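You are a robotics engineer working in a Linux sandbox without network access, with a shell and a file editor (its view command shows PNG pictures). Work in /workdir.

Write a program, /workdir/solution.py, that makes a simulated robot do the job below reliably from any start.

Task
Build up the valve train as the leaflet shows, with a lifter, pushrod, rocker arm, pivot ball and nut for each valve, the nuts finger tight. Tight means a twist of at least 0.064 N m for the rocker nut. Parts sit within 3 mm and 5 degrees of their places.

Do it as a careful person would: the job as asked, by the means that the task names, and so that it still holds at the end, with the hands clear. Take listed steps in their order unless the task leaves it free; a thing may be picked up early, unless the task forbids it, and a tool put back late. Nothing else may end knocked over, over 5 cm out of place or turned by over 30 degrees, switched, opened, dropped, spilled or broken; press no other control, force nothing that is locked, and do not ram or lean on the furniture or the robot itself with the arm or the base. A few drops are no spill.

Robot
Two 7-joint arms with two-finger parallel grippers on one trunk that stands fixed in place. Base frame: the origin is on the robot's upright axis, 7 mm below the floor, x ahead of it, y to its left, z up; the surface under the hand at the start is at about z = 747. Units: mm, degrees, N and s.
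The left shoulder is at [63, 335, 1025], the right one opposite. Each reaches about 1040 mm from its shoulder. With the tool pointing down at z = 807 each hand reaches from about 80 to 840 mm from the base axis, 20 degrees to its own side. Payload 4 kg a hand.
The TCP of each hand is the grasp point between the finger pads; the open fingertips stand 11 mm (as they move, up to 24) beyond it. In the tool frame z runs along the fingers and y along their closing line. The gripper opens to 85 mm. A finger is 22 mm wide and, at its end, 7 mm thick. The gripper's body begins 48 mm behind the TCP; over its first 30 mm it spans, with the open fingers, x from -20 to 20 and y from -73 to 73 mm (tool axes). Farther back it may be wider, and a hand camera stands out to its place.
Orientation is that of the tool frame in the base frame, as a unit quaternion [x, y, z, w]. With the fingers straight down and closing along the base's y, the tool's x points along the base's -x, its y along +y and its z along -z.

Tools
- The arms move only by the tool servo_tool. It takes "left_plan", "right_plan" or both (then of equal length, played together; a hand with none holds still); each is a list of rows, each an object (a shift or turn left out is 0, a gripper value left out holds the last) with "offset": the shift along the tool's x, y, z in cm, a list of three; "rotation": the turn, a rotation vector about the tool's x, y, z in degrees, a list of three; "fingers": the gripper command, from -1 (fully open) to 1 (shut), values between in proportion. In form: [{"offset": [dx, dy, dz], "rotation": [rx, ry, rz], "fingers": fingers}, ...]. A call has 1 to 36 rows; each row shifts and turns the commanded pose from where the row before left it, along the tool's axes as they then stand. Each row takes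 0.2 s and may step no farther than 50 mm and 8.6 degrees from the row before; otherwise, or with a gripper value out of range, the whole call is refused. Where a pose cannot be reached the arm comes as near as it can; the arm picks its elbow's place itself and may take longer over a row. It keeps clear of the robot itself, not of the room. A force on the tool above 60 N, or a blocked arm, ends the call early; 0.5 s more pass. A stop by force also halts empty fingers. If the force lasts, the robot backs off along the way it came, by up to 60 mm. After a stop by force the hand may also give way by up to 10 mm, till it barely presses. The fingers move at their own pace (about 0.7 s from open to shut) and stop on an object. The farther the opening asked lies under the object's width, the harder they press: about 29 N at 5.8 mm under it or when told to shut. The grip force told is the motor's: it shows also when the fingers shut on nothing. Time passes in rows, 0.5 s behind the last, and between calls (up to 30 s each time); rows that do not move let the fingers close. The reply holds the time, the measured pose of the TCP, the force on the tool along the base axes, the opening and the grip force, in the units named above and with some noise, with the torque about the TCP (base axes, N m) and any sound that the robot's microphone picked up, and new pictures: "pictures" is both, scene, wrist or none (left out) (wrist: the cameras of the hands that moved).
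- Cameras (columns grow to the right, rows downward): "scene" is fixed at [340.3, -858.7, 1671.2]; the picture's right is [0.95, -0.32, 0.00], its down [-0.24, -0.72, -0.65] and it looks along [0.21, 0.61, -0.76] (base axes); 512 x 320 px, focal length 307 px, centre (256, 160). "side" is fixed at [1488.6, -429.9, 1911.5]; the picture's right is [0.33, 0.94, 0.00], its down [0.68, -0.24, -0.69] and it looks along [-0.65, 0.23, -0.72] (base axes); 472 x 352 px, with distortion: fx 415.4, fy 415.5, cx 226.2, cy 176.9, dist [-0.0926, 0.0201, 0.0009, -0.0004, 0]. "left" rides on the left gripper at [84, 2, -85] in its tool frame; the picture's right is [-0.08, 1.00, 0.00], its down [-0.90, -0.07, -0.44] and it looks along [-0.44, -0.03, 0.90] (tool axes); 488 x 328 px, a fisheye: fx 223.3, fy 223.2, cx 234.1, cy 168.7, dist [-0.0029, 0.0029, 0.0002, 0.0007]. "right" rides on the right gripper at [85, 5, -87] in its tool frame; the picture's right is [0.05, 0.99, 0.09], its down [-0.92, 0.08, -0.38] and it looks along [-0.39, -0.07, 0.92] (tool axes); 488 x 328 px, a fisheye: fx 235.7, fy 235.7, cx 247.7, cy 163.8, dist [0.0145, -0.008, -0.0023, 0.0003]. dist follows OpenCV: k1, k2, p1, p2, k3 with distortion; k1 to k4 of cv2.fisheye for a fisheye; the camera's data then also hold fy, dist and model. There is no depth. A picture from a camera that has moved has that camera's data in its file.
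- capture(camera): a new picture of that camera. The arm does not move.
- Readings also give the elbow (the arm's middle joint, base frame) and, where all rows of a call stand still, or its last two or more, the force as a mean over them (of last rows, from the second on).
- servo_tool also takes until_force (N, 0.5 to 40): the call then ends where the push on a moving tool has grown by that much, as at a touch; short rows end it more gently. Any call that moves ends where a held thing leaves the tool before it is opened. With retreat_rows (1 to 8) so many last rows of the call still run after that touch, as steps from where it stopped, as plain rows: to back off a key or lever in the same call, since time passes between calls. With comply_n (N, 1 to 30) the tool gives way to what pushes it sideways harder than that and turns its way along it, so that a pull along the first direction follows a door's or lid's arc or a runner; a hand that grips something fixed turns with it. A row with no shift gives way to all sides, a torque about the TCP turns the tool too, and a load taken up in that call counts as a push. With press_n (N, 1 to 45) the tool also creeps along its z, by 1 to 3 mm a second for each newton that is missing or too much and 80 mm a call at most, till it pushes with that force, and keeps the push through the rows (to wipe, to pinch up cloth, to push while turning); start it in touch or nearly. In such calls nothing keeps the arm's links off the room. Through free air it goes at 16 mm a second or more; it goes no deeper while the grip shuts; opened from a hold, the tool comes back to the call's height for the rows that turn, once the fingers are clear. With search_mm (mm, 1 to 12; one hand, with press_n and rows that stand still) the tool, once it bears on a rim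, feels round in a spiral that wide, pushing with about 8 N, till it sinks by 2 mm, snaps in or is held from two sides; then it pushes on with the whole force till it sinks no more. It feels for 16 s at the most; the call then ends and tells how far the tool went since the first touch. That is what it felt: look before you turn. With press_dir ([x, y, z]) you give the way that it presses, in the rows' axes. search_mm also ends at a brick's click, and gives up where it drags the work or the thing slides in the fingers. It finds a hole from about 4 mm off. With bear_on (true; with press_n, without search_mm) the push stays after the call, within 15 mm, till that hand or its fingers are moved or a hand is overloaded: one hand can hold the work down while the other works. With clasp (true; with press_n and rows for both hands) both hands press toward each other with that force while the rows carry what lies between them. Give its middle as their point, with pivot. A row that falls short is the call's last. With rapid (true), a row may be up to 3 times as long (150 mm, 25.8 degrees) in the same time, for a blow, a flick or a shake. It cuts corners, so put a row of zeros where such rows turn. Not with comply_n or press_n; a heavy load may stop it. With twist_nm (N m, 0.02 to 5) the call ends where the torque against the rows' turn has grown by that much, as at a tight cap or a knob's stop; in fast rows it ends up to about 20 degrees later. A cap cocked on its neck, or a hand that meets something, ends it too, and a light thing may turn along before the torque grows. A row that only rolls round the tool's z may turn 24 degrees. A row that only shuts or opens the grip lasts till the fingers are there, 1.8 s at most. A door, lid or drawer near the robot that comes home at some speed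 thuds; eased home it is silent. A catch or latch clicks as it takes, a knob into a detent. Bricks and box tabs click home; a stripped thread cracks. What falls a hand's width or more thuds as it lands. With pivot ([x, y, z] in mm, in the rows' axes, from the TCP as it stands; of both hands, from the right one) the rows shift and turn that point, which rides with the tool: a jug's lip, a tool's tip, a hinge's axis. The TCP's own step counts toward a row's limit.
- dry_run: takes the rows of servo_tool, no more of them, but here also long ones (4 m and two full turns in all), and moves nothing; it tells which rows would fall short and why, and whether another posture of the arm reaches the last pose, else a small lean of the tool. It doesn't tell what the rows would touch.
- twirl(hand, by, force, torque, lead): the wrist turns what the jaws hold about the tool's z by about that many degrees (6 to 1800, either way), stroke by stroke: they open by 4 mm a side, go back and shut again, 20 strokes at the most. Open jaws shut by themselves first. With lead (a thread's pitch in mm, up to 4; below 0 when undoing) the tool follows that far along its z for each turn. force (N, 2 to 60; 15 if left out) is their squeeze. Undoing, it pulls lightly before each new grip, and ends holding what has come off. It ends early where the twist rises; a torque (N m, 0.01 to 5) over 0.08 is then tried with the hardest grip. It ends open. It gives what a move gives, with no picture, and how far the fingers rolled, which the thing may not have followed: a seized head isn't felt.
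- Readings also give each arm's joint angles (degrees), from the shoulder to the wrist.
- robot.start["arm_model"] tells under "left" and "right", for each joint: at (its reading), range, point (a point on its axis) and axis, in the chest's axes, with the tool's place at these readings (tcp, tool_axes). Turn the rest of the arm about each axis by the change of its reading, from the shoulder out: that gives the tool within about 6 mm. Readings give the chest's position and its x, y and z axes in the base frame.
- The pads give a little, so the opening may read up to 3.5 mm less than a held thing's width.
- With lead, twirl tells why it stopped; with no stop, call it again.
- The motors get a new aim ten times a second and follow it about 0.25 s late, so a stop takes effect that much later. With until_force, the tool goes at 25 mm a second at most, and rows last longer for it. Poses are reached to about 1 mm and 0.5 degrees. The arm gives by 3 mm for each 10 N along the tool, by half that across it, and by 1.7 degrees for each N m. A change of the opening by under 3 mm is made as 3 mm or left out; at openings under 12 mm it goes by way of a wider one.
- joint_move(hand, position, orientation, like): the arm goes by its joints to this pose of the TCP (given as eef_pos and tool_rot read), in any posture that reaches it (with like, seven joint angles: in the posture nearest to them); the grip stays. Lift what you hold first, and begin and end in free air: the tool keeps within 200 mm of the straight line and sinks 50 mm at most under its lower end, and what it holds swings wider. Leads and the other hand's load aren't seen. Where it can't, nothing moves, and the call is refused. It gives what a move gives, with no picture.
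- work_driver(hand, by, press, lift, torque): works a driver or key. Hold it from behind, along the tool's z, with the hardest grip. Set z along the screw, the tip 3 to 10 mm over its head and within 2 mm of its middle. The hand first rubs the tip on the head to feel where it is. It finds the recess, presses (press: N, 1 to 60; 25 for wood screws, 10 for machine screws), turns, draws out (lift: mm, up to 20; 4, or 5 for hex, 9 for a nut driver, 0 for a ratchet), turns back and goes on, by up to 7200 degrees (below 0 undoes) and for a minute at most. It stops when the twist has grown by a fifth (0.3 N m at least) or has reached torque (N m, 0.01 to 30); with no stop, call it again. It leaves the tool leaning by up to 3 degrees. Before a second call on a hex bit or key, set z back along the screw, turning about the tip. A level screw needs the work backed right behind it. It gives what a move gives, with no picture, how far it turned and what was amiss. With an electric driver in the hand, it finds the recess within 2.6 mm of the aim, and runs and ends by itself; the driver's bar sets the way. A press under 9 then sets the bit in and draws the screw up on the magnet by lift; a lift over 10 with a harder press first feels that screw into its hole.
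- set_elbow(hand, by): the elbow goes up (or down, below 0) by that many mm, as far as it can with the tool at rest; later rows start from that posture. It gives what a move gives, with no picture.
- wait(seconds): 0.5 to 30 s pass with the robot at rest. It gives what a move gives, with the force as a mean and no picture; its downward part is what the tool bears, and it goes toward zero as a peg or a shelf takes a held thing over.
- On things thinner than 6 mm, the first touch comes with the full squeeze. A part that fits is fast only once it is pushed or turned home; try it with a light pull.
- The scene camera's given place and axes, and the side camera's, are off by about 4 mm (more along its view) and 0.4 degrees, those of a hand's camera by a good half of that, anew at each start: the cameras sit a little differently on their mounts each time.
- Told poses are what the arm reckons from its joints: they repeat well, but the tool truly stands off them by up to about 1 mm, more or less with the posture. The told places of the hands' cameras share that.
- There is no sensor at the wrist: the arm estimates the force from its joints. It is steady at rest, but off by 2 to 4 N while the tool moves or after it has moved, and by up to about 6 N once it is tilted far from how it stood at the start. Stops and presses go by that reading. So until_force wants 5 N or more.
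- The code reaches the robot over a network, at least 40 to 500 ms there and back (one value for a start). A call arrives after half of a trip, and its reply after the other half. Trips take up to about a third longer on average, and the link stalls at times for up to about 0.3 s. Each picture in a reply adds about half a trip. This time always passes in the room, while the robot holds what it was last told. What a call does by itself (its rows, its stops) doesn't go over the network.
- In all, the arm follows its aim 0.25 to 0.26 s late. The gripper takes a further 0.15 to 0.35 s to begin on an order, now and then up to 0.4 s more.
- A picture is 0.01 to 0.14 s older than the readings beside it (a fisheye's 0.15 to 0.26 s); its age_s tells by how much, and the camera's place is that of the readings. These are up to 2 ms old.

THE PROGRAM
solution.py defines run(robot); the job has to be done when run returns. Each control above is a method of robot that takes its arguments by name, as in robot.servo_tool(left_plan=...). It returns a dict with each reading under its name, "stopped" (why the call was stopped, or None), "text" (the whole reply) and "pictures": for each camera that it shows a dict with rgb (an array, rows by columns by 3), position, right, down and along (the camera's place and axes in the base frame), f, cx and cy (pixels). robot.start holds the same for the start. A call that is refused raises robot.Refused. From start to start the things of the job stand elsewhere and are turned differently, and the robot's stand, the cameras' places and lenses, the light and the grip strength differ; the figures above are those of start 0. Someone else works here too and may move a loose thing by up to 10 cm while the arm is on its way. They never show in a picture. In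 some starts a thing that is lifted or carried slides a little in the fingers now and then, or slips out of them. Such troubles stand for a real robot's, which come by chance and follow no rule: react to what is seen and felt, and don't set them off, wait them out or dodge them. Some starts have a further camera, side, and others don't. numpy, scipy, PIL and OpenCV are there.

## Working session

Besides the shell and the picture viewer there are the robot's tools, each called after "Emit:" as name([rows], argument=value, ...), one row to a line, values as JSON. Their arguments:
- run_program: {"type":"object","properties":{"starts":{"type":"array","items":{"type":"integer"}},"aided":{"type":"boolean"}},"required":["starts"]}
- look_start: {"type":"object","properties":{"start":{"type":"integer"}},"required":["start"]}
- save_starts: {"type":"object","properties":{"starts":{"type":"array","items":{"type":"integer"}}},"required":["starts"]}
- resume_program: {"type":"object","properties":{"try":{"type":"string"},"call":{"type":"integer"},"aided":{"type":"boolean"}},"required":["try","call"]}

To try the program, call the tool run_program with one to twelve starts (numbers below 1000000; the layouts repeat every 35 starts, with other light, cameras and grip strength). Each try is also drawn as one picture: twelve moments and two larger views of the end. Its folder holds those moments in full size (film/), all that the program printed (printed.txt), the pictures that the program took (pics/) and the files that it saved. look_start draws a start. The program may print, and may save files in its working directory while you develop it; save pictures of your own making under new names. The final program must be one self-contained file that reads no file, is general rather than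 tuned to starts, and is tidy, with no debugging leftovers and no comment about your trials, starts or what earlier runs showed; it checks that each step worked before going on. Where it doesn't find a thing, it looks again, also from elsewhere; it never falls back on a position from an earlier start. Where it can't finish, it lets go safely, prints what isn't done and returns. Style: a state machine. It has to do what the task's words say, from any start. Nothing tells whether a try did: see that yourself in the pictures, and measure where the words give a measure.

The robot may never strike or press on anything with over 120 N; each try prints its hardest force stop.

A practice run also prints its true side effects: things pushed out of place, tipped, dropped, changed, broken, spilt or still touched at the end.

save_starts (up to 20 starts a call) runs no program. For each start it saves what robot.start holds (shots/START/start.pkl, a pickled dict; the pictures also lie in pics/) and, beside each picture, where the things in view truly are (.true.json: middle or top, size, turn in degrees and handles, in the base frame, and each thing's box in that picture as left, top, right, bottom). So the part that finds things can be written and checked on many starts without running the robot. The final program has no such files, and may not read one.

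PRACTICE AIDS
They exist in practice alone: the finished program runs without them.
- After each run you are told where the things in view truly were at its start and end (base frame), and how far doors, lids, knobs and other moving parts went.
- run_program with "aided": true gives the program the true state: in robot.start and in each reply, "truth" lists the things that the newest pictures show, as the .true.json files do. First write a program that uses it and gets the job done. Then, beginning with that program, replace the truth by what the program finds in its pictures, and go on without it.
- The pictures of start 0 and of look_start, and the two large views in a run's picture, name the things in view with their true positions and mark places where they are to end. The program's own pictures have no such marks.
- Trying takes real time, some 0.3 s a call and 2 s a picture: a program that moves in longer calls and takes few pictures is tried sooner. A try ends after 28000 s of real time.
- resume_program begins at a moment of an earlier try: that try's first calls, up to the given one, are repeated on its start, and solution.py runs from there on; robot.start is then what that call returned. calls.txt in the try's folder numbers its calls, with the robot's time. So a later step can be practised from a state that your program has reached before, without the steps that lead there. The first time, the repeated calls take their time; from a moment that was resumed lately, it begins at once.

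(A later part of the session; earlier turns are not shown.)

```bash
cd /workdir; cat > mont.py <<'E'
import sys,cv2,numpy as np
def mont(ims,cols):
    h=max(i.shape[0] for i in ims); w=max(i.shape[1] for i in ims)
    rows=(len(ims)+cols-1)//cols
    out=np.zeros((rows*h,cols*w,3),np.uint8)
    for k,i in enumerate(ims):
        out[(k//cols)*h:(k//cols)*h+i.shape[0],(k%cols)*w:(k%cols)*w+i.shape[1]]=i
    return out
E
python3 -c "
from mont import *
for g in range(6):
    ims=[]
    for s in range(g*6,g*6+6):
        im=cv2.imread(f'shots/{s}/pics/000_scene.png')[0:320,120:480]
        im=cv2.resize(im,None,fx=1.8,fy=1.8,interpolation=cv2.INTER_CUBIC)
        cv2.putText(im,str(s),(5,25),0,1,(0,255,255),2); ims.append(im)
    cv2.imwrite(f'v/m{g}.png',mont(ims,3))
"
python3 -c "
import json,glob
for s in range(36):
    T={}
    for f in glob.glob(f'shots/{s}/pics/*.true.json'):
        for t in json.load(open(f))['things']:
            T[(t['name'],tuple(t.get('centre',t.get('top',[]))))]=t
    print(s,len(glob.glob(f'shots/{s}/pics/*.true.json')),'cams')
    for n in sorted(set(k[0] for k in T)):
        L=[t for k,t in T.items() if k[0]==n]
        print('  ',n[:8],[int(x) for x in L[0]['size']],' '.join('(%d,%d,%d y%d t%d)'%(*t['centre'],t['yaw'],t['tilt']) for t in L))
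" > layouts.txt; head -60 layouts.txt
```

```text
0 4 cams
   hydrauli [21, 21, 50] (613,186,782 y-143 t0) (486,-66,772 y-49 t0) (680,291,772 y44 t0) (546,312,772 y-84 t0)
   pivot ba [19, 19, 11] (438,-351,753 y163 t0) (481,-587,753 y-159 t0) (705,-620,753 y98 t0) (805,-181,753 y-176 t0)
   pressed  [26, 77, 18] (465,-449,757 y-131 t3) (425,-227,756 y-39 t0) (622,-608,756 y-109 t0) (835,-436,756 y-11 t0)
   pushrod [8, 8, 139] (677,194,827 y-115 t1) (656,149,827 y-115 t1) (635,104,827 y-115 t1) (614,59,827 y-115 t1)
1 4 cams
   hydrauli [21, 21, 49] (359,43,763 y-109 t0) (588,-12,763 y50 t0) (562,260,763 y-176 t0) (532,192,763 y-70 t0)
   pivot ba [19, 19, 11] (552,-87,752 y-130 t0) (276,-375,744 y-15 t0) (344,-205,744 y-101 t0) (397,-235,752 y-158 t0)
   pressed  [26, 76, 18] (604,-505,748 y-163 t0) (458,-546,748 y-23 t0) (254,-227,748 y-169 t0) (471,-256,755 y81 t0)
   pushrod [8, 7, 137] (459,307,817 y-84 t1) (464,258,817 y-84 t1) (469,210,817 y-84 t1) (474,161,817 y-84 t1)
2 4 cams
   hydrauli [20, 20, 47] (467,201,764 y-45 t0) (387,320,755 y-12 t0) (634,195,755 y-101 t0) (426,-26,755 y-48 t0)
   pivot ba [18, 18, 10] (616,-234,739 y-58 t38) (538,-323,746 y-133 t0) (845,-345,736 y-40 t0) (804,-448,736 y-138 t0)
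   pressed  [24, 72, 17] (627,37,747 y-86 t0) (632,-547,740 y-176 t0) (737,-93,740 y-168 t0) (675,-409,749 y1 t0)
   pushrod [8, 7, 132] (568,254,806 y-101 t1) (559,208,806 y-101 t1) (550,161,806 y-101 t1) (541,115,806 y-101 t1)
3 4 cams
   hydrauli [20, 20, 47] (372,99,765 y-160 t0) (467,-26,763 y-175 t0) (376,-39,755 y-36 t0) (675,-49,755 y39 t0)
   pivot ba [18, 18, 10] (332,-218,737 y-116 t0) (362,-156,737 y-58 t0) (477,-524,746 y-147 t0)
   pressed  [24, 72, 17] (707,-284,740 y84 t0) (381,-276,740 y-22 t0) (420,-169,743 y13 t15) (333,-447,746 y108 t20)
   pushrod [7, 7, 131] (448,205,807 y-73 t1) (462,160,807 y-73 t1) (476,115,807 y-73 t1) (489,71,807 y-73 t1)
   rocker n [15, 17, 22] (609,-563,739 y124 t90)
4 4 cams
   hydrauli [22, 22, 51] (568,161,773 y117 t0) (517,231,773 y-21 t0) (281,-84,773 y-22 t0) (248,122,773 y11 t0)
   pivot ba [20, 20, 11] (355,-267,763 y-15 t0) (590,-143,753 y34 t0) (326,-146,753 y7 t0) (569,-403,763 y-3 t0)
   pressed  [27, 79, 19] (644,-316,756 y-38 t0) (362,-409,767 y-59 t0) (462,-507,756 y98 t0) (280,-318,756 y-101 t0)
   pushrod [8, 8, 144] (477,324,829 y-95 t1) (473,273,829 y-95 t1) (469,221,829 y-95 t1) (464,170,829 y-95 t1)
5 4 cams
   hydrauli [23, 23, 53] (586,396,757 y63 t0) (669,205,757 y31 t0) (397,-24,757 y29 t0) (398,125,757 y-14 t0)
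   pivot ba [21, 21, 12] (680,-410,736 y164 t0) (492,-214,745 y179 t0) (399,-306,747 y-175 t0) (382,-358,747 y128 t0)
   pressed  [28, 82, 19] (498,-403,750 y-61 t0) (571,-415,750 y167 t0) (549,-574,740 y-136 t0) (414,-131,740 y-1 t0)
   pushrod [9, 8, 149] (547,300,815 y-82 t1) (554,247,815 y-82 t1) (562,194,815 y-82 t1) (570,141,815 y-82 t1)
6 4 cams
   hydrauli [23, 23, 53] (574,667,765 y79 t0) (336,304,765 y-127 t0) (456,384,773 y76 t0) (296,656,765 y-95 t0)
   pivot ba [21, 21, 12] (543,83,744 y-83 t0) (356,-190,744 y84 t0) (688,264,744 y-90 t0) (675,190,744 y-130 t0)
   pressed  [28, 82, 19] (331,186,748 y-159 t0) (687,-26,748 y123 t0) (528,-199,748 y55 t0) (413,122,755 y-123 t19)
   pushrod [8, 8, 148] (502,633,823 y-82 t1) (509,581,823 y-82 t1) (515,528,823 y-82 t1) (522,476,823 y-82 t1)
7 4 cams
   hydrauli [23, 23, 53] (567,-16,785 y-132 t0) (493,-47,761 y-99 t90) (714,177,787 y-11 t0) (486,111,776 y50 t0)
   pivot ba [21, 21, 12] (402,-284,756 y-133 t0) (464,-411,766 y80 t0) (655,-466,766 y-74 t0) (477,-155,756 y-111 t0)
   pressed  [28, 82, 19] (815,-302,759 y-31 t0) (421,-474,765 y-134 t23) (500,-644,759 y-148 t0) (658,-565,770 y-175 t0)
   pushrod [8, 8, 148] (696,206,835 y-92 t1) (694,153,835 y-92 t1) (691,100,835 y-92 t1) (689,47,835 y-92 t1)
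8 4 cams
   hydrauli [22, 22, 51] (573,188,758 y-48 t0) (354,-141,758 y93 t0) (311,-67,758 y5 t0) (303,-144,758 y-163 t0)
   pivot ba [20, 20, 11] (554,-456,749 y-6 t0) (291,-363,738 y-135 t0) (351,-652,738 y-119 t0)
   pressed  [27, 79, 18] (493,-372,752 y150 t0) (327,-577,742 y29 t0) (325,-444,743 y-105 t2) (641,-330,742 y5 t0)
   pushrod [8, 8, 144] (489,178,815 y-76 t1) (491,126,815 y-78 t3) (515,79,815 y-76 t1) (528,29,815 y-76 t1)
   rocker n [16, 19, 25] (392,-122,741 y174 t90)
9 4 cams
   hydrauli [22, 22, 52] (544,417,768 y-90 t0) (362,209,779 y-81 t0) (260,254,768 y-92 t0) (553,300,768 y-113 t0)
   pivot ba [20, 20, 11] (461,-126,757 y135 t0) (627,-219,748 y33 t0) (327,-63,748 y18 t0) (240,-144,748 y83 t0)
   pressed  [27, 80, 19] (339,-133,752 y-48 t0) (344,56,755 y23 t15) (527,-141,760 y-82 t0) (383,-223,762 y-109 t0)
   pushrod [8, 8, 146] (467,357,826 y-90 t1) (467,305,826 y-90 t1) (467,253,826 y-90 t1) (466,201,826 y-90 t1)
10 4 cams
   hydrauli [20, 20, 47] (502,454,756 y89 t0) (674,148,756 y-113 t0) (657,377,756 y140 t0) (681,260,756 y122 t0)
   pivot ba [18, 18, 10] (742,-240,737 y14 t0) (536,-444,737 y-129 t0) (608,-351,747 y-4 t0)
   pressed  [24, 73, 17] (411,-421,740 y104 t0) (424,-21,740 y70 t0) (651,-464,740 y151 t0) (674,-307,750 y-108 t0)
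   pushrod [8, 7, 132] (550,333,807 y-74 t1) (563,288,807 y-74 t1) (576,243,807 y-74 t1) (589,198,807 y-74 t1)
   rocker n [15, 17, 23] (483,-433,740 y-128 t90)
11 4 cams
   hydrauli [23, 23, 53] (339,330,769 y-140 t0) (557,255,769 y65 t0) (435,131,778 y-160 t0) (559,213,769 y-176 t0)
```

```bash
cd /workdir; tail -n +61 layouts.txt
```

```text
   pivot ba [20, 20, 12] (556,-276,759 y-94 t0) (338,-311,759 y73 t0) (458,-177,752 y-9 t57) (393,-221,759 y-7 t0)
   pressed  [27, 81, 19] (632,-293,752 y-29 t0) (374,23,757 y172 t21) (363,-130,756 y49 t16) (287,-230,752 y-19 t0)
   pushrod [8, 8, 148] (509,363,827 y-95 t1) (505,311,827 y-95 t1) (500,258,827 y-95 t1) (496,206,827 y-95 t1)
12 4 cams
   hydrauli [21, 21, 50] (589,-219,775 y10 t0) (480,58,767 y-151 t0) (356,-126,767 y-56 t0) (630,-129,767 y66 t0)
   pivot ba [19, 19, 11] (391,-243,748 y-35 t0) (503,-584,758 y-162 t0) (419,-729,758 y-134 t0) (430,-631,758 y55 t0)
   pressed  [26, 77, 18] (681,-428,751 y177 t0) (712,-761,751 y-134 t0) (619,-599,761 y96 t0) (384,-606,752 y128 t6)
   pushrod [8, 8, 140] (562,-26,822 y-100 t1) (553,-75,822 y-100 t1) (545,-124,822 y-100 t1) (536,-174,822 y-100 t1)
13 4 cams
   hydrauli [22, 22, 52] (616,350,773 y-47 t0) (780,325,763 y-1 t0) (565,-17,763 y-89 t0) (522,68,763 y-24 t0)
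   pivot ba [20, 20, 11] (544,-90,743 y7 t0) (500,-24,743 y89 t0) (689,-350,753 y-147 t0) (769,-405,746 y-115 t57)
   pressed  [27, 80, 19] (892,-217,746 y12 t0) (613,-244,757 y-172 t0) (645,-429,746 y131 t0) (702,-205,757 y1 t0)
   pushrod [8, 8, 146] (724,387,820 y-89 t1) (725,335,820 y-89 t1) (725,283,820 y-89 t1) (726,231,820 y-89 t1)
14 4 cams
   hydrauli [23, 23, 54] (489,112,766 y-3 t0) (463,-128,766 y145 t0) (435,84,766 y140 t0) (609,21,775 y111 t0)
   pivot ba [21, 21, 12] (664,-248,754 y-48 t0) (813,-52,745 y-144 t0) (592,-325,756 y26 t0) (686,-604,745 y-17 t0)
   pressed  [28, 83, 19] (487,-260,749 y-60 t0) (489,-439,750 y125 t6) (536,-565,749 y-125 t0) (872,-323,749 y179 t0)
   pushrod [9, 8, 151] (709,246,826 y-105 t1) (695,194,826 y-105 t1) (682,142,826 y-105 t1) (668,90,826 y-105 t1)
15 4 cams
   hydrauli [20, 20, 48] (576,263,761 y-90 t0) (595,196,761 y-80 t0) (551,490,761 y-166 t0) (329,154,761 y-94 t0)
   pivot ba [18, 18, 10] (331,-154,742 y42 t0) (372,-61,742 y-55 t0) (481,-191,752 y-146 t0)
   pressed  [25, 73, 17] (623,144,746 y-82 t6) (306,-58,746 y-148 t0) (600,-425,746 y-167 t0) (309,-256,746 y23 t0)
   pushrod [8, 7, 133] (535,362,813 y-104 t1) (523,316,813 y-104 t1) (512,270,813 y-104 t1) (500,224,813 y-104 t1)
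   rocker n [15, 18, 23] (382,34,745 y-109 t90)
16 4 cams
   hydrauli [22, 22, 51] (412,224,771 y-109 t0) (304,-111,771 y157 t0) (393,91,771 y31 t0) (646,-235,771 y98 t0)
   pivot ba [20, 20, 11] (446,-580,761 y33 t0) (404,-226,759 y-49 t0) (344,-454,751 y-35 t0) (455,-360,759 y-180 t0)
   pressed  [27, 79, 19] (517,-419,765 y-119 t0) (327,-344,754 y-89 t0) (341,-686,754 y-75 t0) (584,-604,765 y39 t0)
   pushrod [8, 8, 144] (559,146,827 y-81 t1) (567,95,827 y-81 t1) (575,44,827 y-81 t1) (590,-13,827 y-141 t5)
17 4 cams
   hydrauli [23, 23, 53] (316,3,761 y59 t0) (472,281,771 y-126 t0) (519,231,761 y173 t0) (327,311,771 y-159 t0)
   pivot ba [21, 21, 12] (320,-53,740 y-141 t0) (476,-400,750 y-29 t0) (623,-85,740 y-38 t0) (318,-368,743 y135 t57)
   pressed  [28, 82, 19] (495,-194,752 y88 t0) (278,-232,743 y-168 t0) (290,-123,743 y-40 t0) (473,-510,743 y141 t0)
   pushrod [9, 8, 149] (445,296,819 y-91 t1) (444,243,819 y-91 t1) (443,189,819 y-91 t1) (441,136,819 y-91 t1)
18 4 cams
   hydrauli [23, 23, 53] (476,177,773 y152 t0) (316,315,773 y92 t0) (520,396,783 y88 t0) (546,173,773 y82 t0)
   pivot ba [21, 21, 12] (486,127,760 y150 t0) (401,47,756 y88 t90) (600,-274,762 y15 t0) (660,-460,752 y24 t0)
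   pressed  [28, 82, 19] (418,-345,766 y45 t0) (475,-248,766 y-127 t0) (543,-177,766 y33 t0) (629,-326,766 y-82 t0)
   pushrod [8, 8, 148] (550,375,831 y-103 t1) (538,324,831 y-103 t1) (525,272,831 y-103 t1) (513,221,831 y-103 t1)
19 4 cams
   hydrauli [20, 20, 47] (397,119,771 y53 t0) (384,308,771 y134 t0) (699,95,771 y-19 t0) (405,414,771 y56 t0)
   pivot ba [18, 18, 10] (324,69,753 y73 t0) (372,72,753 y-90 t0) (515,-63,753 y-175 t0) (559,-37,760 y-153 t0)
   pressed  [24, 72, 17] (541,-355,756 y68 t0) (322,-290,756 y-120 t0) (493,-144,766 y38 t0) (637,-240,756 y121 t0)
   pushrod [7, 7, 130] (572,470,822 y-84 t1) (577,424,822 y-84 t1) (582,378,822 y-84 t1) (587,331,822 y-84 t1)
20 4 cams
   hydrauli [21, 21, 49] (378,421,773 y-119 t0) (363,-27,773 y47 t0) (484,409,773 y-131 t0) (315,-151,773 y65 t0)
   pivot ba [19, 19, 11] (412,-258,764 y-153 t0) (293,-301,754 y-154 t0) (514,-200,762 y-45 t0) (528,-397,764 y-169 t0)
   pressed  [25, 75, 17] (314,-224,758 y-31 t0) (309,-495,758 y139 t0) (658,-204,758 y61 t0) (451,-504,758 y-66 t0)
   pushrod [8, 7, 136] (476,307,826 y-72 t1) (492,260,826 y-72 t1) (507,214,826 y-72 t1) (522,168,826 y-72 t1)
21 4 cams
   hydrauli [22, 22, 50] (495,-3,780 y-177 t0) (568,165,771 y-131 t0) (629,-117,771 y-168 t0) (558,105,771 y4 t0)
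   pivot ba [20, 20, 11] (673,-442,752 y-176 t0) (398,-13,760 y-57 t0) (308,-163,752 y127 t0) (333,-284,752 y-152 t0)
   pressed  [26, 78, 18] (299,-487,765 y84 t0) (480,-301,763 y124 t0) (477,-589,755 y-112 t0) (315,-562,765 y-28 t0)
   pushrod [8, 8, 141] (396,219,827 y-94 t1) (392,168,827 y-94 t1) (389,118,827 y-94 t1) (385,68,827 y-94 t1)
22 4 cams
   hydrauli [21, 21, 48] (567,39,770 y121 t0) (612,180,770 y175 t0) (494,250,770 y12 t0) (640,22,770 y22 t0)
   pivot ba [19, 19, 11] (435,-530,751 y178 t0) (351,-205,751 y128 t0) (516,-307,759 y1 t0) (384,-376,751 y167 t0)
   pressed  [25, 74, 17] (761,-533,754 y153 t0) (812,-411,754 y-79 t0) (421,-196,754 y10 t0) (578,-352,764 y-50 t0)
   pushrod [8, 7, 134] (471,180,823 y-93 t1) (468,132,823 y-93 t1) (466,84,823 y-93 t1) (464,36,823 y-93 t1)
23 4 cams
   hydrauli [21, 21, 48] (687,170,755 y100 t0) (540,106,765 y-92 t0) (499,-12,755 y82 t0) (435,68,755 y176 t0)
   pivot ba [19, 19, 11] (402,-453,736 y-83 t0) (445,-363,736 y21 t0) (574,-661,736 y158 t0) (650,-680,736 y-6 t0)
   pressed  [25, 74, 17] (738,-334,740 y7 t0) (718,-430,740 y100 t0) (519,-365,746 y-51 t19) (753,-547,740 y6 t0)
   pushrod [8, 7, 134] (645,115,808 y-80 t1) (653,68,808 y-80 t1) (661,21,808 y-80 t1) (670,-26,808 y-80 t1)
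24 4 cams
   hydrauli [21, 21, 49] (342,0,764 y-172 t0) (413,183,764 y179 t0) (581,22,773 y46 t0) (331,67,764 y-108 t0)
   pivot ba [19, 19, 11] (294,-288,745 y-12 t0) (375,-309,745 y110 t0) (364,-228,745 y-161 t0) (697,-597,745 y-134 t0)
   pressed  [25, 75, 18] (685,-374,748 y61 t0) (550,-326,756 y-71 t0) (322,-382,748 y113 t0) (336,-597,748 y7 t0)
   pushrod [8, 7, 136] (605,152,817 y-87 t1) (608,104,817 y-87 t1) (611,55,817 y-87 t1) (614,7,817 y-87 t1)
25 4 cams
   hydrauli [21, 21, 49] (273,149,766 y159 t0) (336,170,766 y82 t0) (626,336,766 y149 t0) (546,255,766 y-64 t0)
   pivot ba [19, 19, 11] (358,-179,757 y111 t0) (589,-133,747 y38 t0) (385,-91,755 y-143 t0) (351,-125,757 y-36 t0)
   pressed  [26, 76, 18] (650,-58,751 y-50 t0) (286,-247,751 y-159 t0) (366,-443,751 y150 t0) (524,-321,761 y162 t0)
   pushrod [8, 7, 137] (506,386,820 y-105 t1) (494,339,820 y-105 t1) (481,291,820 y-105 t1) (469,244,820 y-105 t1)
26 4 cams
   hydrauli [21, 21, 50] (480,431,762 y-51 t0) (661,451,762 y-58 t0) (515,370,762 y-79 t0) (656,290,762 y-155 t0)
   pivot ba [19, 19, 11] (391,-317,753 y48 t0) (411,-74,743 y-143 t0) (634,-79,751 y177 t0) (514,-134,751 y-10 t0)
   pressed  [26, 76, 18] (432,-2,747 y-55 t0) (705,-358,747 y-3 t0) (748,-159,747 y169 t0) (528,-308,757 y112 t0)
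   pushrod [8, 8, 139] (555,319,817 y-89 t1) (556,269,817 y-89 t1) (557,219,817 y-89 t1) (559,170,817 y-89 t1)
27 4 cams
   hydrauli [20, 20, 46] (546,298,768 y-101 t0) (310,433,768 y51 t0) (319,254,768 y-165 t0) (534,248,768 y102 t0)
   pivot ba [18, 18, 10] (270,97,750 y85 t0) (339,-146,750 y-82 t0) (286,-346,750 y111 t0) (351,-343,759 y-128 t0)
   pressed  [24, 71, 17] (618,-94,753 y-133 t0) (374,-450,753 y-32 t0) (479,-447,753 y12 t0) (435,-165,762 y41 t14)
   pushrod [7, 7, 129] (480,325,819 y-95 t1) (475,279,819 y-95 t1) (471,233,819 y-95 t1) (467,187,819 y-95 t1)
28 4 cams
   hydrauli [23, 23, 54] (593,131,761 y8 t0) (600,43,761 y-64 t0) (446,-50,770 y-10 t0) (291,151,761 y-107 t0)
   pivot ba [21, 21, 12] (392,-364,751 y-154 t0) (601,-503,744 y92 t90) (414,-468,751 y107 t0) (440,-645,740 y-25 t0)
   pressed  [28, 83, 19] (620,-357,745 y-126 t5) (662,-471,744 y-50 t0) (329,-478,745 y-79 t4) (367,-516,755 y-91 t0)
   pushrod [9, 8, 151] (484,205,821 y-78 t1) (496,153,821 y-78 t1) (507,100,821 y-78 t1) (519,47,821 y-78 t1)
29 4 cams
   hydrauli [21, 21, 49] (545,321,765 y-159 t0) (354,67,755 y141 t0) (429,61,763 y157 t0) (420,236,755 y4 t0)
   pivot ba [19, 19, 11] (360,11,736 y122 t0) (358,-459,746 y172 t0) (584,-154,744 y-16 t0) (478,-423,746 y73 t0)
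   pressed  [25, 75, 18] (439,-261,746 y-176 t14) (441,-521,740 y33 t0) (547,-454,750 y-36 t0) (283,-402,740 y148 t0)
   pushrod [8, 7, 137] (622,244,809 y-132 t1) (589,208,809 y-132 t1) (556,171,809 y-132 t1) (523,135,809 y-132 t1)
30 4 cams
   hydrauli [21, 21, 49] (580,223,774 y104 t0) (398,124,774 y-177 t0) (579,49,782 y-164 t0) (595,388,774 y-46 t0)
   pivot ba [19, 19, 11] (449,-124,755 y-178 t0) (739,-349,755 y99 t0) (522,-354,765 y111 t0) (435,-271,755 y152 t0)
   pressed  [26, 76, 18] (628,-256,768 y-127 t0) (510,-555,759 y-157 t0) (774,-410,759 y-51 t0) (602,-432,768 y55 t0)
   pushrod [8, 8, 138] (496,255,829 y-71 t1) (512,208,829 y-71 t1) (529,161,829 y-71 t1) (545,115,829 y-71 t1)
31 4 cams
   hydrauli [22, 22, 51] (587,144,762 y-76 t0) (653,198,762 y14 t0) (404,-112,762 y-92 t0) (382,267,773 y-145 t0)
   pivot ba [20, 20, 11] (340,-117,743 y81 t0) (593,-296,743 y5 t0) (624,-522,743 y-131 t0) (743,-259,743 y-2 t0)
   pressed  [27, 79, 18] (396,-561,746 y105 t0) (405,-334,756 y50 t0) (455,-269,755 y-69 t5) (582,-457,756 y-116 t0)
   pushrod [8, 8, 143] (499,278,818 y-90 t1) (499,227,818 y-90 t1) (500,176,818 y-90 t1) (500,125,818 y-90 t1)
32 4 cams
   hydrauli [22, 22, 50] (502,148,781 y-106 t0) (664,42,773 y109 t0) (284,-34,773 y107 t0) (408,435,773 y-120 t0)
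   pivot ba [20, 20, 11] (375,-30,754 y-41 t0) (558,-434,754 y-96 t0) (469,-179,757 y3 t57) (559,-153,754 y167 t0)
   pressed  [26, 78, 18] (598,36,762 y-163 t20) (696,-282,757 y14 t0) (371,-446,757 y-75 t0) (467,-231,767 y-59 t0)
   pushrod [8, 8, 141] (575,348,829 y-98 t1) (568,298,829 y-98 t1) (561,248,829 y-98 t1) (554,198,829 y-98 t1)
33 4 cams
   hydrauli [21, 21, 49] (367,2,769 y-139 t0) (464,89,776 y20 t0) (456,297,778 y-65 t0) (339,175,769 y129 t0)
   pivot ba [19, 19, 11] (309,-308,750 y-8 t0) (416,-450,750 y134 t0) (442,-235,759 y-137 t0) (685,-343,750 y25 t0)
   pressed  [25, 75, 18] (647,-55,753 y-176 t0) (632,-269,753 y131 t0) (335,-173,753 y171 t0) (702,-160,753 y97 t0)
   pushrod [8, 7, 136] (602,319,822 y-124 t1) (575,278,822 y-124 t1) (547,238,822 y-124 t1) (520,198,822 y-124 t1)
34 4 cams
   hydrauli [23, 23, 54] (439,33,771 y-160 t0) (614,226,763 y-86 t0) (424,378,763 y64 t0) (547,240,774 y-35 t0)
   pivot ba [21, 21, 12] (569,-70,750 y8 t0) (300,-150,742 y-125 t0) (315,-231,742 y83 t0)
   pressed  [28, 83, 19] (378,5,751 y170 t23) (498,-464,756 y-160 t0) (641,-223,746 y-28 t0) (251,-458,746 y177 t0)
   pushrod [9, 8, 151] (514,280,822 y-155 t5) (521,219,822 y-93 t1) (508,165,822 y-103 t7) (515,111,822 y-93 t1)
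   rocker n [17, 20, 26] (564,-350,744 y-55 t90)
35 4 cams
   hydrauli [21, 21, 50] (613,186,782 y-143 t0) (486,-66,772 y-49 t0) (681,291,772 y44 t0) (546,312,772 y-84 t0)
   pivot ba [19, 19, 11] (438,-352,753 y163 t0) (481,-587,753 y-159 t0) (705,-620,753 y98 t0)
   pressed  [26, 77, 18] (465,-450,757 y-131 t3) (425,-227,756 y-39 t0) (622,-609,756 y-109 t0) (835,-436,756 y-11 t0)
   pushrod [8, 8, 139] (677,194,827 y-115 t1) (656,149,827 y-115 t1) (635,104,827 y-115 t1) (614,59,827 y-115 t1)
   rocker n [16, 18, 24] (605,-348,765 y-137 t90)
```

View /workdir/v/m0.png

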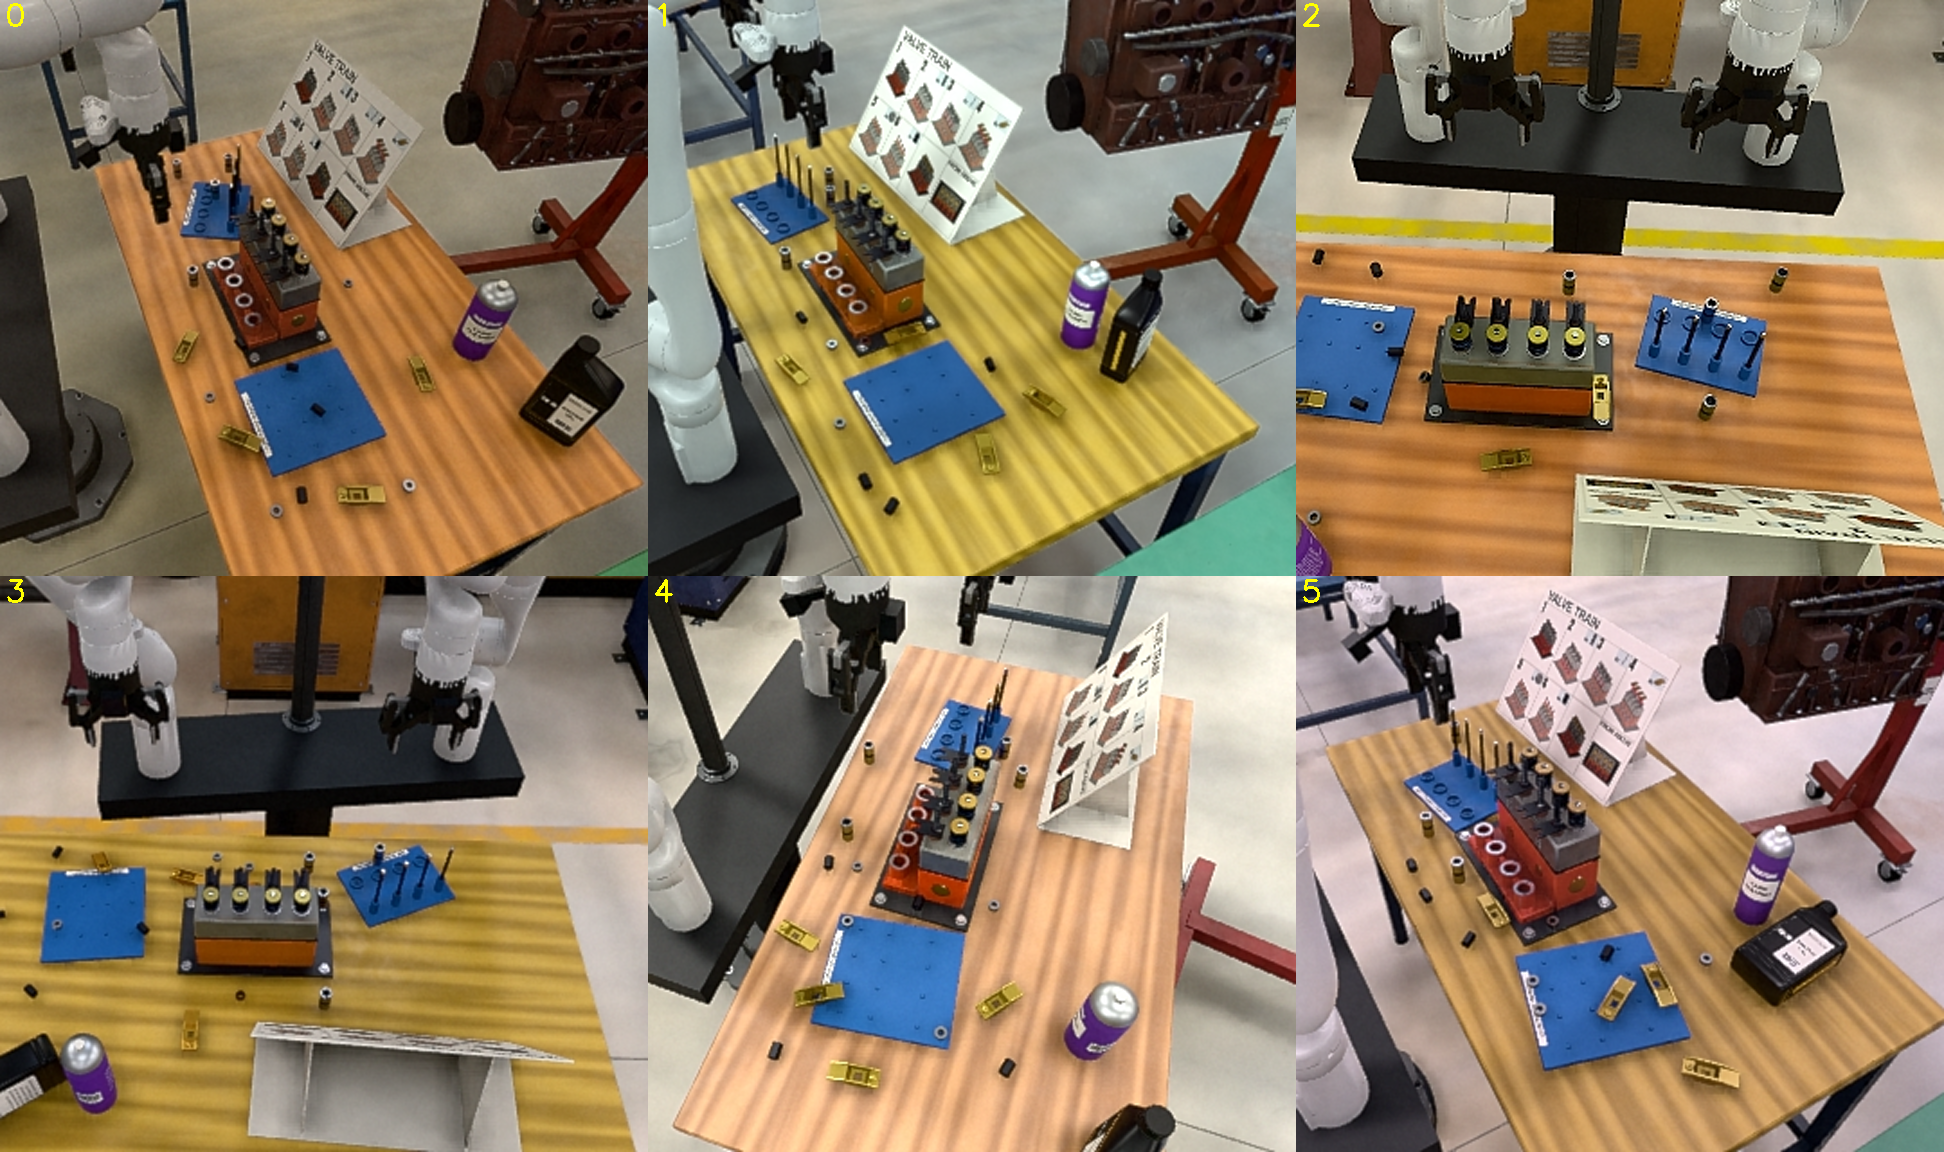

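View /workdir/v/m1.png

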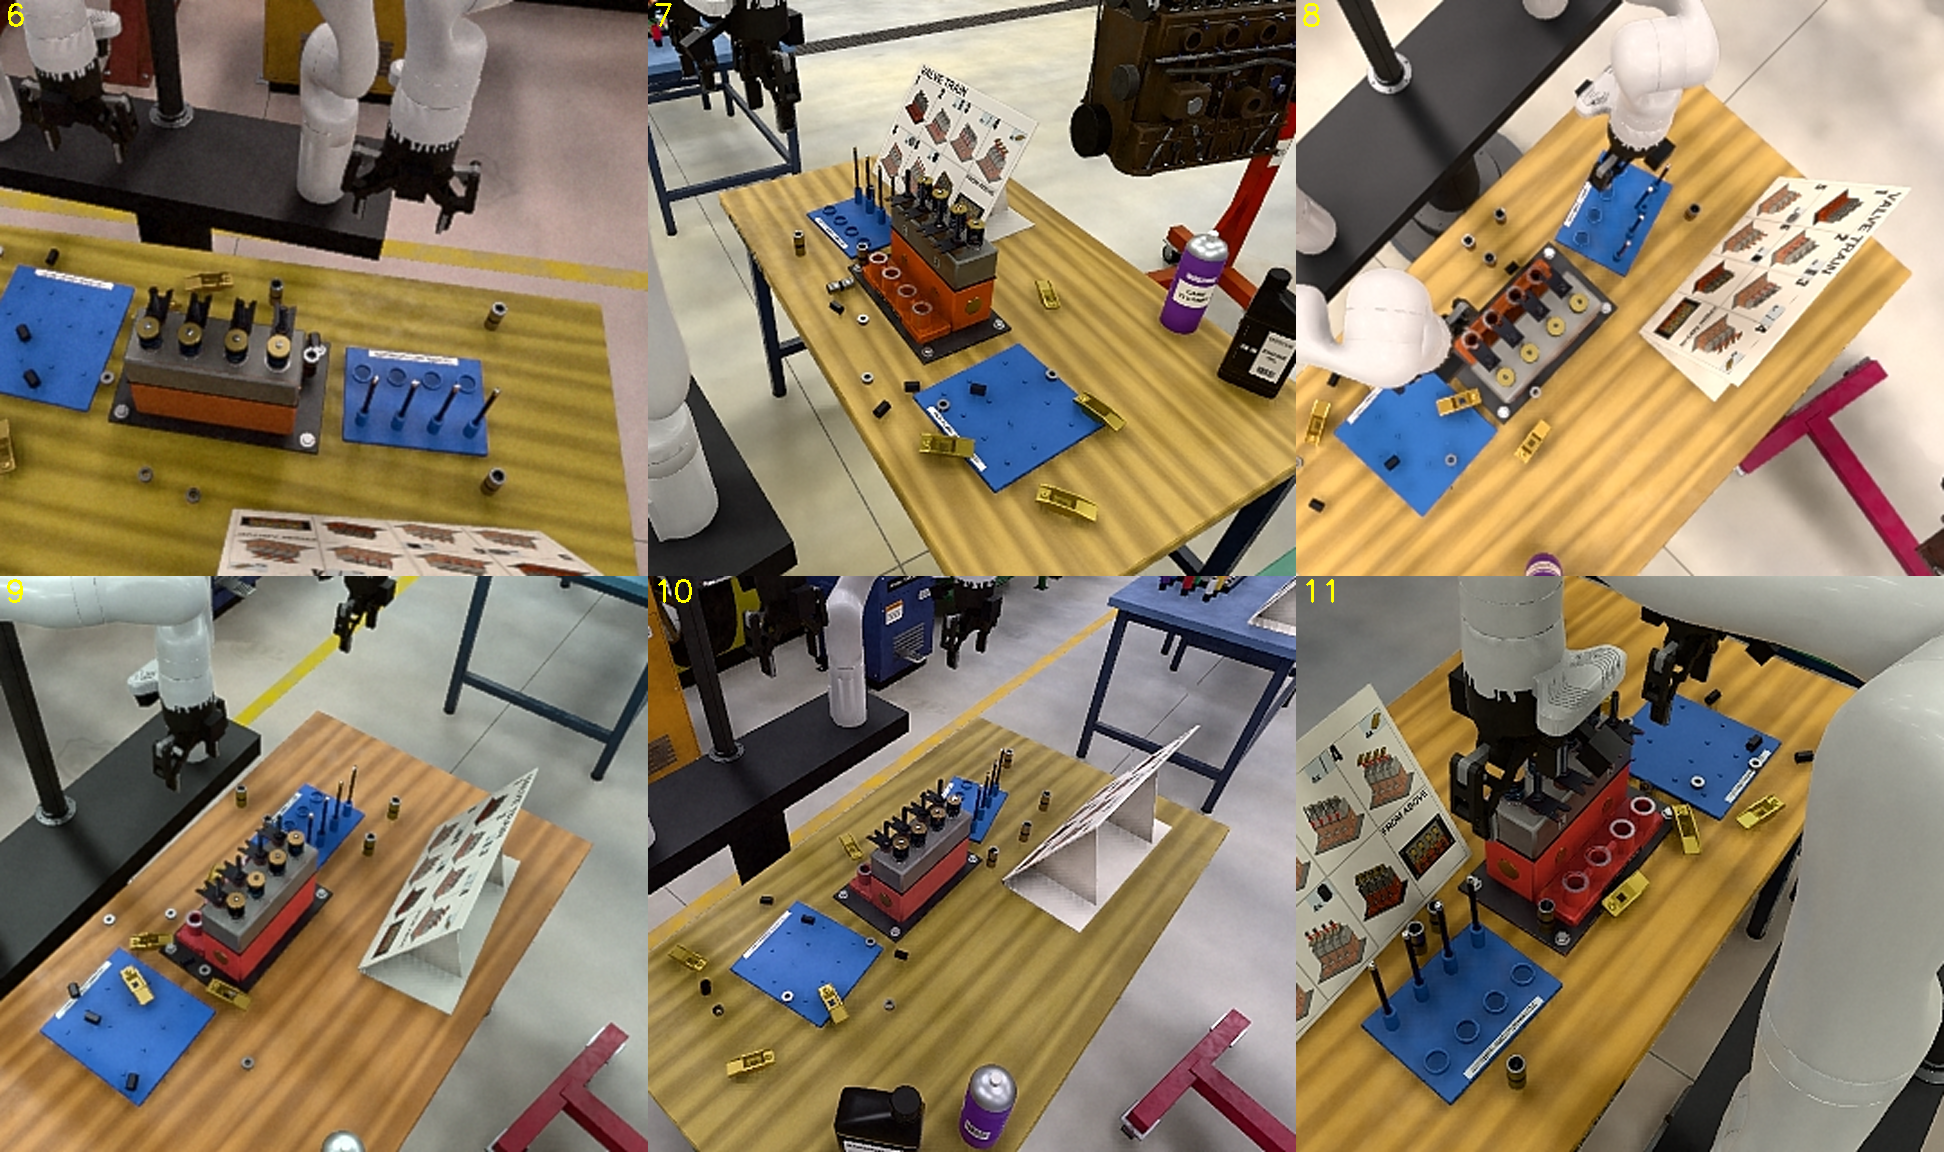

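```bash
cd /workdir; cat > solution.py <<'E'
import numpy as np, pickle, time, os
from scipy.spatial.transform import Rotation as Rot
def tool(yaw=0,pitch=0,roll=0):
    return Rot.from_euler('z',yaw,degrees=True).as_matrix()@np.diag([-1.,1,-1])@Rot.from_euler('y',pitch,degrees=True).as_matrix()@Rot.from_euler('z',roll,degrees=True).as_matrix()
class B:
    def __init__(s,r): s.r=r; s.last=r.start; s.log=[r.start]
    def pose(s,h): return np.array(s.last[h+'_eef_pos']),Rot.from_quat(s.last[h+'_tool_rot']).as_matrix()
    def go(s,h,p,R,pic=None,f=None,**k):
        p0,R0=s.pose(h); p=np.array(p,float)
        rv=Rot.from_matrix(R0.T@R).as_rotvec(degrees=True)
        n=int(max(1,np.ceil(np.linalg.norm(p-p0)/45),np.ceil(np.linalg.norm(rv)/8)))
        rows=[]
        for i in range(n):
            Ri=R0@Rot.from_rotvec(rv*i/n,degrees=True).as_matrix()
            rows.append(dict(offset=list(Ri.T@(p-p0)/n/10),rotation=list(rv/n)))
            if f is not None: rows[-1]['fingers']=f
        if pic: k['pictures']=pic
        t=time.time()
        s.last=s.r.servo_tool(**{h+'_plan':rows},**k); s.log.append(s.last)
        p1,R1=s.pose(h)
        print(h,n,'rows t',s.last['time_s'],'wall %.1f'%(time.time()-t),'err',(p1-p).round(1),Rot.from_matrix(R1@R.T).as_rotvec(degrees=True).round(2),s.last['stopped'],s.last[h+'_joint angles'],s.last[h+'_contact_force'])
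def run(robot):
    print(os.getcwd(),os.listdir('.'))
    b=B(robot)
    print(robot.start['truth'][:2],len(robot.start['truth']))
    b.go('left',[520,230,1080],tool(0,0),'wrist')
    print(b.last['text'])
    b.go('left',[640,120,1020],tool(0,-40),'wrist')
    b.go('left',[700,130,980],tool(0,-40),'wrist')
    b.go('left',[640,120,1020],tool(0,-40))
    b.go('left',[570,140,900],tool(-25,-20),'wrist')
    b.go('left',[546,312,840],tool(0,0),'wrist')
    b.go('left',[400,350,1050],tool(0,0))
    b.go('right',[580,-170,1020],tool(0,0),'wrist')
    b.go('right',[680,-170,1020],tool(0,0),'wrist')
    b.go('right',[500,-170,1020],tool(0,0))
    b.go('right',[520,-170,850],tool(0,-30),'wrist')
    b.go('right',[435,-227,800],tool(0,0),'wrist')
    b.go('right',[438,-351,785],tool(0,0),'wrist')
    b.go('right',[500,-400,850],tool(0,0))
    b.go('right',[600,-450,810],tool(0,0),'wrist')
    b.go('right',[530,-580,800],tool(0,0),'wrist')
    b.go('right',[530,-580,800],tool(-60,0),'wrist')
    b.go('right',[530,-580,800],tool(-120,0),'wrist')
    b.go('right',[530,-580,800],tool(0,0))
    b.go('right',[530,-580,800],tool(60,0),'wrist')
    for l in b.log:
        if l.get('pictures'): print([ (t['name'],t.get('centre')) for t in l['truth'] if t['name'] not in('hydraulic lifter','pushrod','pressed rocker arm','pivot ball')])
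    pickle.dump(b.log,open('log.pkl','wb'))
E
```

```text
(no output)
```

Emit:
run_program(starts=[0], aided=true)

```text
start 0: the program ran to its end; ended at 45 s after 20 calls; force stops 0; side effects: none; picture: runs/004_start0/film.png
truly, at the start (base frame, mm): hydraulic lifter middle [613.0, 186.0, 782.0], turned -143.0 degrees; pushrod middle [677.0, 194.0, 827.0], turned -115.0 degrees; pressed rocker arm middle [465.0, -449.0, 757.0], turned -131.0 degrees; pivot ball middle [438.0, -351.0, 753.0], turned 163.0 degrees; hydraulic lifter middle [486.0, -66.0, 772.0], turned -49.0 degrees; pushrod middle [656.0, 149.0, 827.0], turned -115.0 degrees; pressed rocker arm middle [425.0, -227.0, 756.0], turned -39.0 degrees; pivot ball middle [481.0, -587.0, 753.0], turned -159.0 degrees; hydraulic lifter middle [680.0, 291.0, 772.0], turned 44.0 degrees; pushrod middle [635.0, 104.0, 827.0], turned -115.0 degrees; pressed rocker arm middle [622.0, -608.0, 756.0], turned -109.0 degrees; pivot ball middle [705.0, -620.0, 753.0], turned 98.0 degrees; hydraulic lifter middle [546.0, 312.0, 772.0], turned -84.0 degrees; pushrod middle [614.0, 59.0, 827.0], turned -115.0 degrees; pressed rocker arm middle [835.0, -436.0, 756.0], turned -11.0 degrees; pivot ball middle [805.0, -181.0, 753.0], turned -176.0 degrees
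truly, at the end (base frame, mm): hydraulic lifter middle [613.0, 186.0, 782.0], turned -143.0 degrees; pushrod middle [677.0, 194.0, 827.0], turned -115.0 degrees; pressed rocker arm middle [465.0, -449.0, 757.0], turned -131.0 degrees; pivot ball middle [438.0, -351.0, 753.0], turned 163.0 degrees; hydraulic lifter middle [486.0, -66.0, 772.0], turned -49.0 degrees; pushrod middle [656.0, 149.0, 827.0], turned -115.0 degrees; pressed rocker arm middle [462.0, -140.0, 756.0], turned -38.0 degrees; pivot ball middle [481.0, -587.0, 753.0], turned -159.0 degrees; hydraulic lifter middle [680.0, 291.0, 772.0], turned 44.0 degrees; pushrod middle [635.0, 104.0, 827.0], turned -115.0 degrees; pressed rocker arm middle [622.0, -608.0, 756.0], turned -109.0 degrees; pivot ball middle [705.0, -620.0, 753.0], turned 98.0 degrees; hydraulic lifter middle [546.0, 312.0, 772.0], turned -84.0 degrees; pushrod middle [614.0, 59.0, 827.0], turned -115.0 degrees; pressed rocker arm middle [835.0, -436.0, 756.0], turned -11.0 degrees; pivot ball middle [805.0, -181.0, 753.0], turned -176.0 degrees
rows t 6.6 wall 1.3 err [0.5 0.1 0.5] [-0.03 -0.13 -0.25] None [32.5, 31.3, 12.9, 91.5, 22.4, 22.0, 138.4] [-1.4, 0.7, -0.8]
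left 2 rows t 8.8 wall 1.1 err [-0.4 -1.   0.1] [-0.15 -0.13  0.07] None [41.5, 22.9, 17.8, 97.7, 24.2, 26.1, 134.0] [-1.0, 1.3, -1.8]
left 5 rows t 10.8 wall 1.6 err [-0.6  0.   0.1] [ 0.27 -0.1   0.08] None [4.1, 30.4, -22.2, 101.6, 19.9, 31.1, 168.1] [-2.3, 0.5, -0.2]
left 5 rows t 12.7 wall 1.6 err [ 0.9  0.  -0.9] [-0.57  0.11  0.  ] None [-14.9, 40.5, -26.4, 94.2, 21.3, 50.5, 160.3] [-2.1, 0.0, 0.2]
left 6 rows t 15.0 wall 1.2 err [-0.5 -1.   0.3] [ 0.23 -0.11 -0.11] None [-45.0, 8.7, -47.9, 99.4, 7.0, 74.7, 175.6] [-1.0, -0.2, -0.6]
right 5 rows t 17.5 wall 1.8 err [-0.1 -0.9  1.8] [ 0.   -0.11  0.  ] None [-5.8, 41.4, -49.5, 63.5, 30.3, 87.1, 142.9] [1.0, -0.9, -1.4]
right 3 rows t 19.2 wall 1.4 err [ 0.3  1.1 -1.3] [0.   0.11 0.  ] None [5.1, 55.9, -43.9, 29.6, 35.8, 101.2, 154.5] [-0.1, 0.0, 0.0]
right 5 rows t 22.0 wall 1.3 err [ 0.7  0.3 -0.9] [0. 0. 0.] None [-11.5, 32.4, -53.3, 80.8, 25.9, 79.5, 137.9] [1.2, -0.9, -0.5]
right 4 rows t 24.5 wall 1.9 err [-0.6  0.5  0. ] [ 0.17 -0.13 -0.19] None [8.5, 31.0, -25.7, 123.5, 91.2, 26.3, 67.4] [0.7, -2.7, 1.2]
right 4 rows t 26.6 wall 1.8 err [ 0.2 -1.2  0.9] [0.11 0.   0.  ] None [-18.6, 44.4, -50.4, 115.1, 49.7, 44.9, 118.0] [1.2, 0.2, 0.5]
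right 3 rows t 28.2 wall 1.3 err [ 0.6 -0.6  0. ] [-0.23  0.    0.11] None [-36.3, 45.6, -49.3, 117.5, 53.3, 42.8, 132.7] [1.3, 0.1, -1.2]
right 3 rows t 29.7 wall 0.8 err [ 0.1  0.6 -0.2] [-0.34  0.11  0.11] None [-42.8, 45.5, -55.7, 101.5, 44.5, 58.0, 149.6] [0.0, -1.4, -0.2]
right 3 rows t 31.8 wall 1.8 err [-1.5 -0.8  1. ] [ 0.11 -0.11  0.11] None [-38.3, 57.9, -51.3, 80.5, 47.1, 64.1, 159.8] [0.7, 0.1, 0.4]
right 4 rows t 33.5 wall 1.4 err [ 0.5  1.2 -0.8] [ 0.34 -0.11  0.23] None [-55.4, 57.9, -52.5, 85.5, 49.3, 61.7, 172.0] [1.0, -0.7, -0.3]
right 8 rows t 36.1 wall 2.0 err [-0.5 -1.3 -0.5] [-0.3   0.17 -0.26] None [-49.2, 52.2, -38.4, 85.8, 37.1, 55.2, 119.6] [1.0, -1.6, 0.2]
right 8 rows t 38.6 wall 1.9 err [0.  0.5 0.7] [-0.06  0.1  -0.25] None [-41.5, 48.1, -23.5, 86.0, 22.7, 50.7, 70.2] [0.9, -0.9, -0.9]
right 16 rows t 42.8 wall 2.0 err [0.  0.5 0.7] [ 0.46 -0.11  0.  ] None [-55.4, 57.6, -52.2, 85.4, 48.8, 61.6, 172.3] [0.4, -1.3, 0.5]
right 8 rows t 44.6 wall 1.5 err [-0.1  0.4  0.4] [ -0.06   0.1  -40.89] None [-61.4, 88.3, -101.0, 85.2, 89.2, 101.1, 175.0] [1.6, -0.9, -0.6]
[]
[]
[]
[]
[]
[]
[]
[]
[]
[]
[]
[]
[]
[]
[]
[]
```

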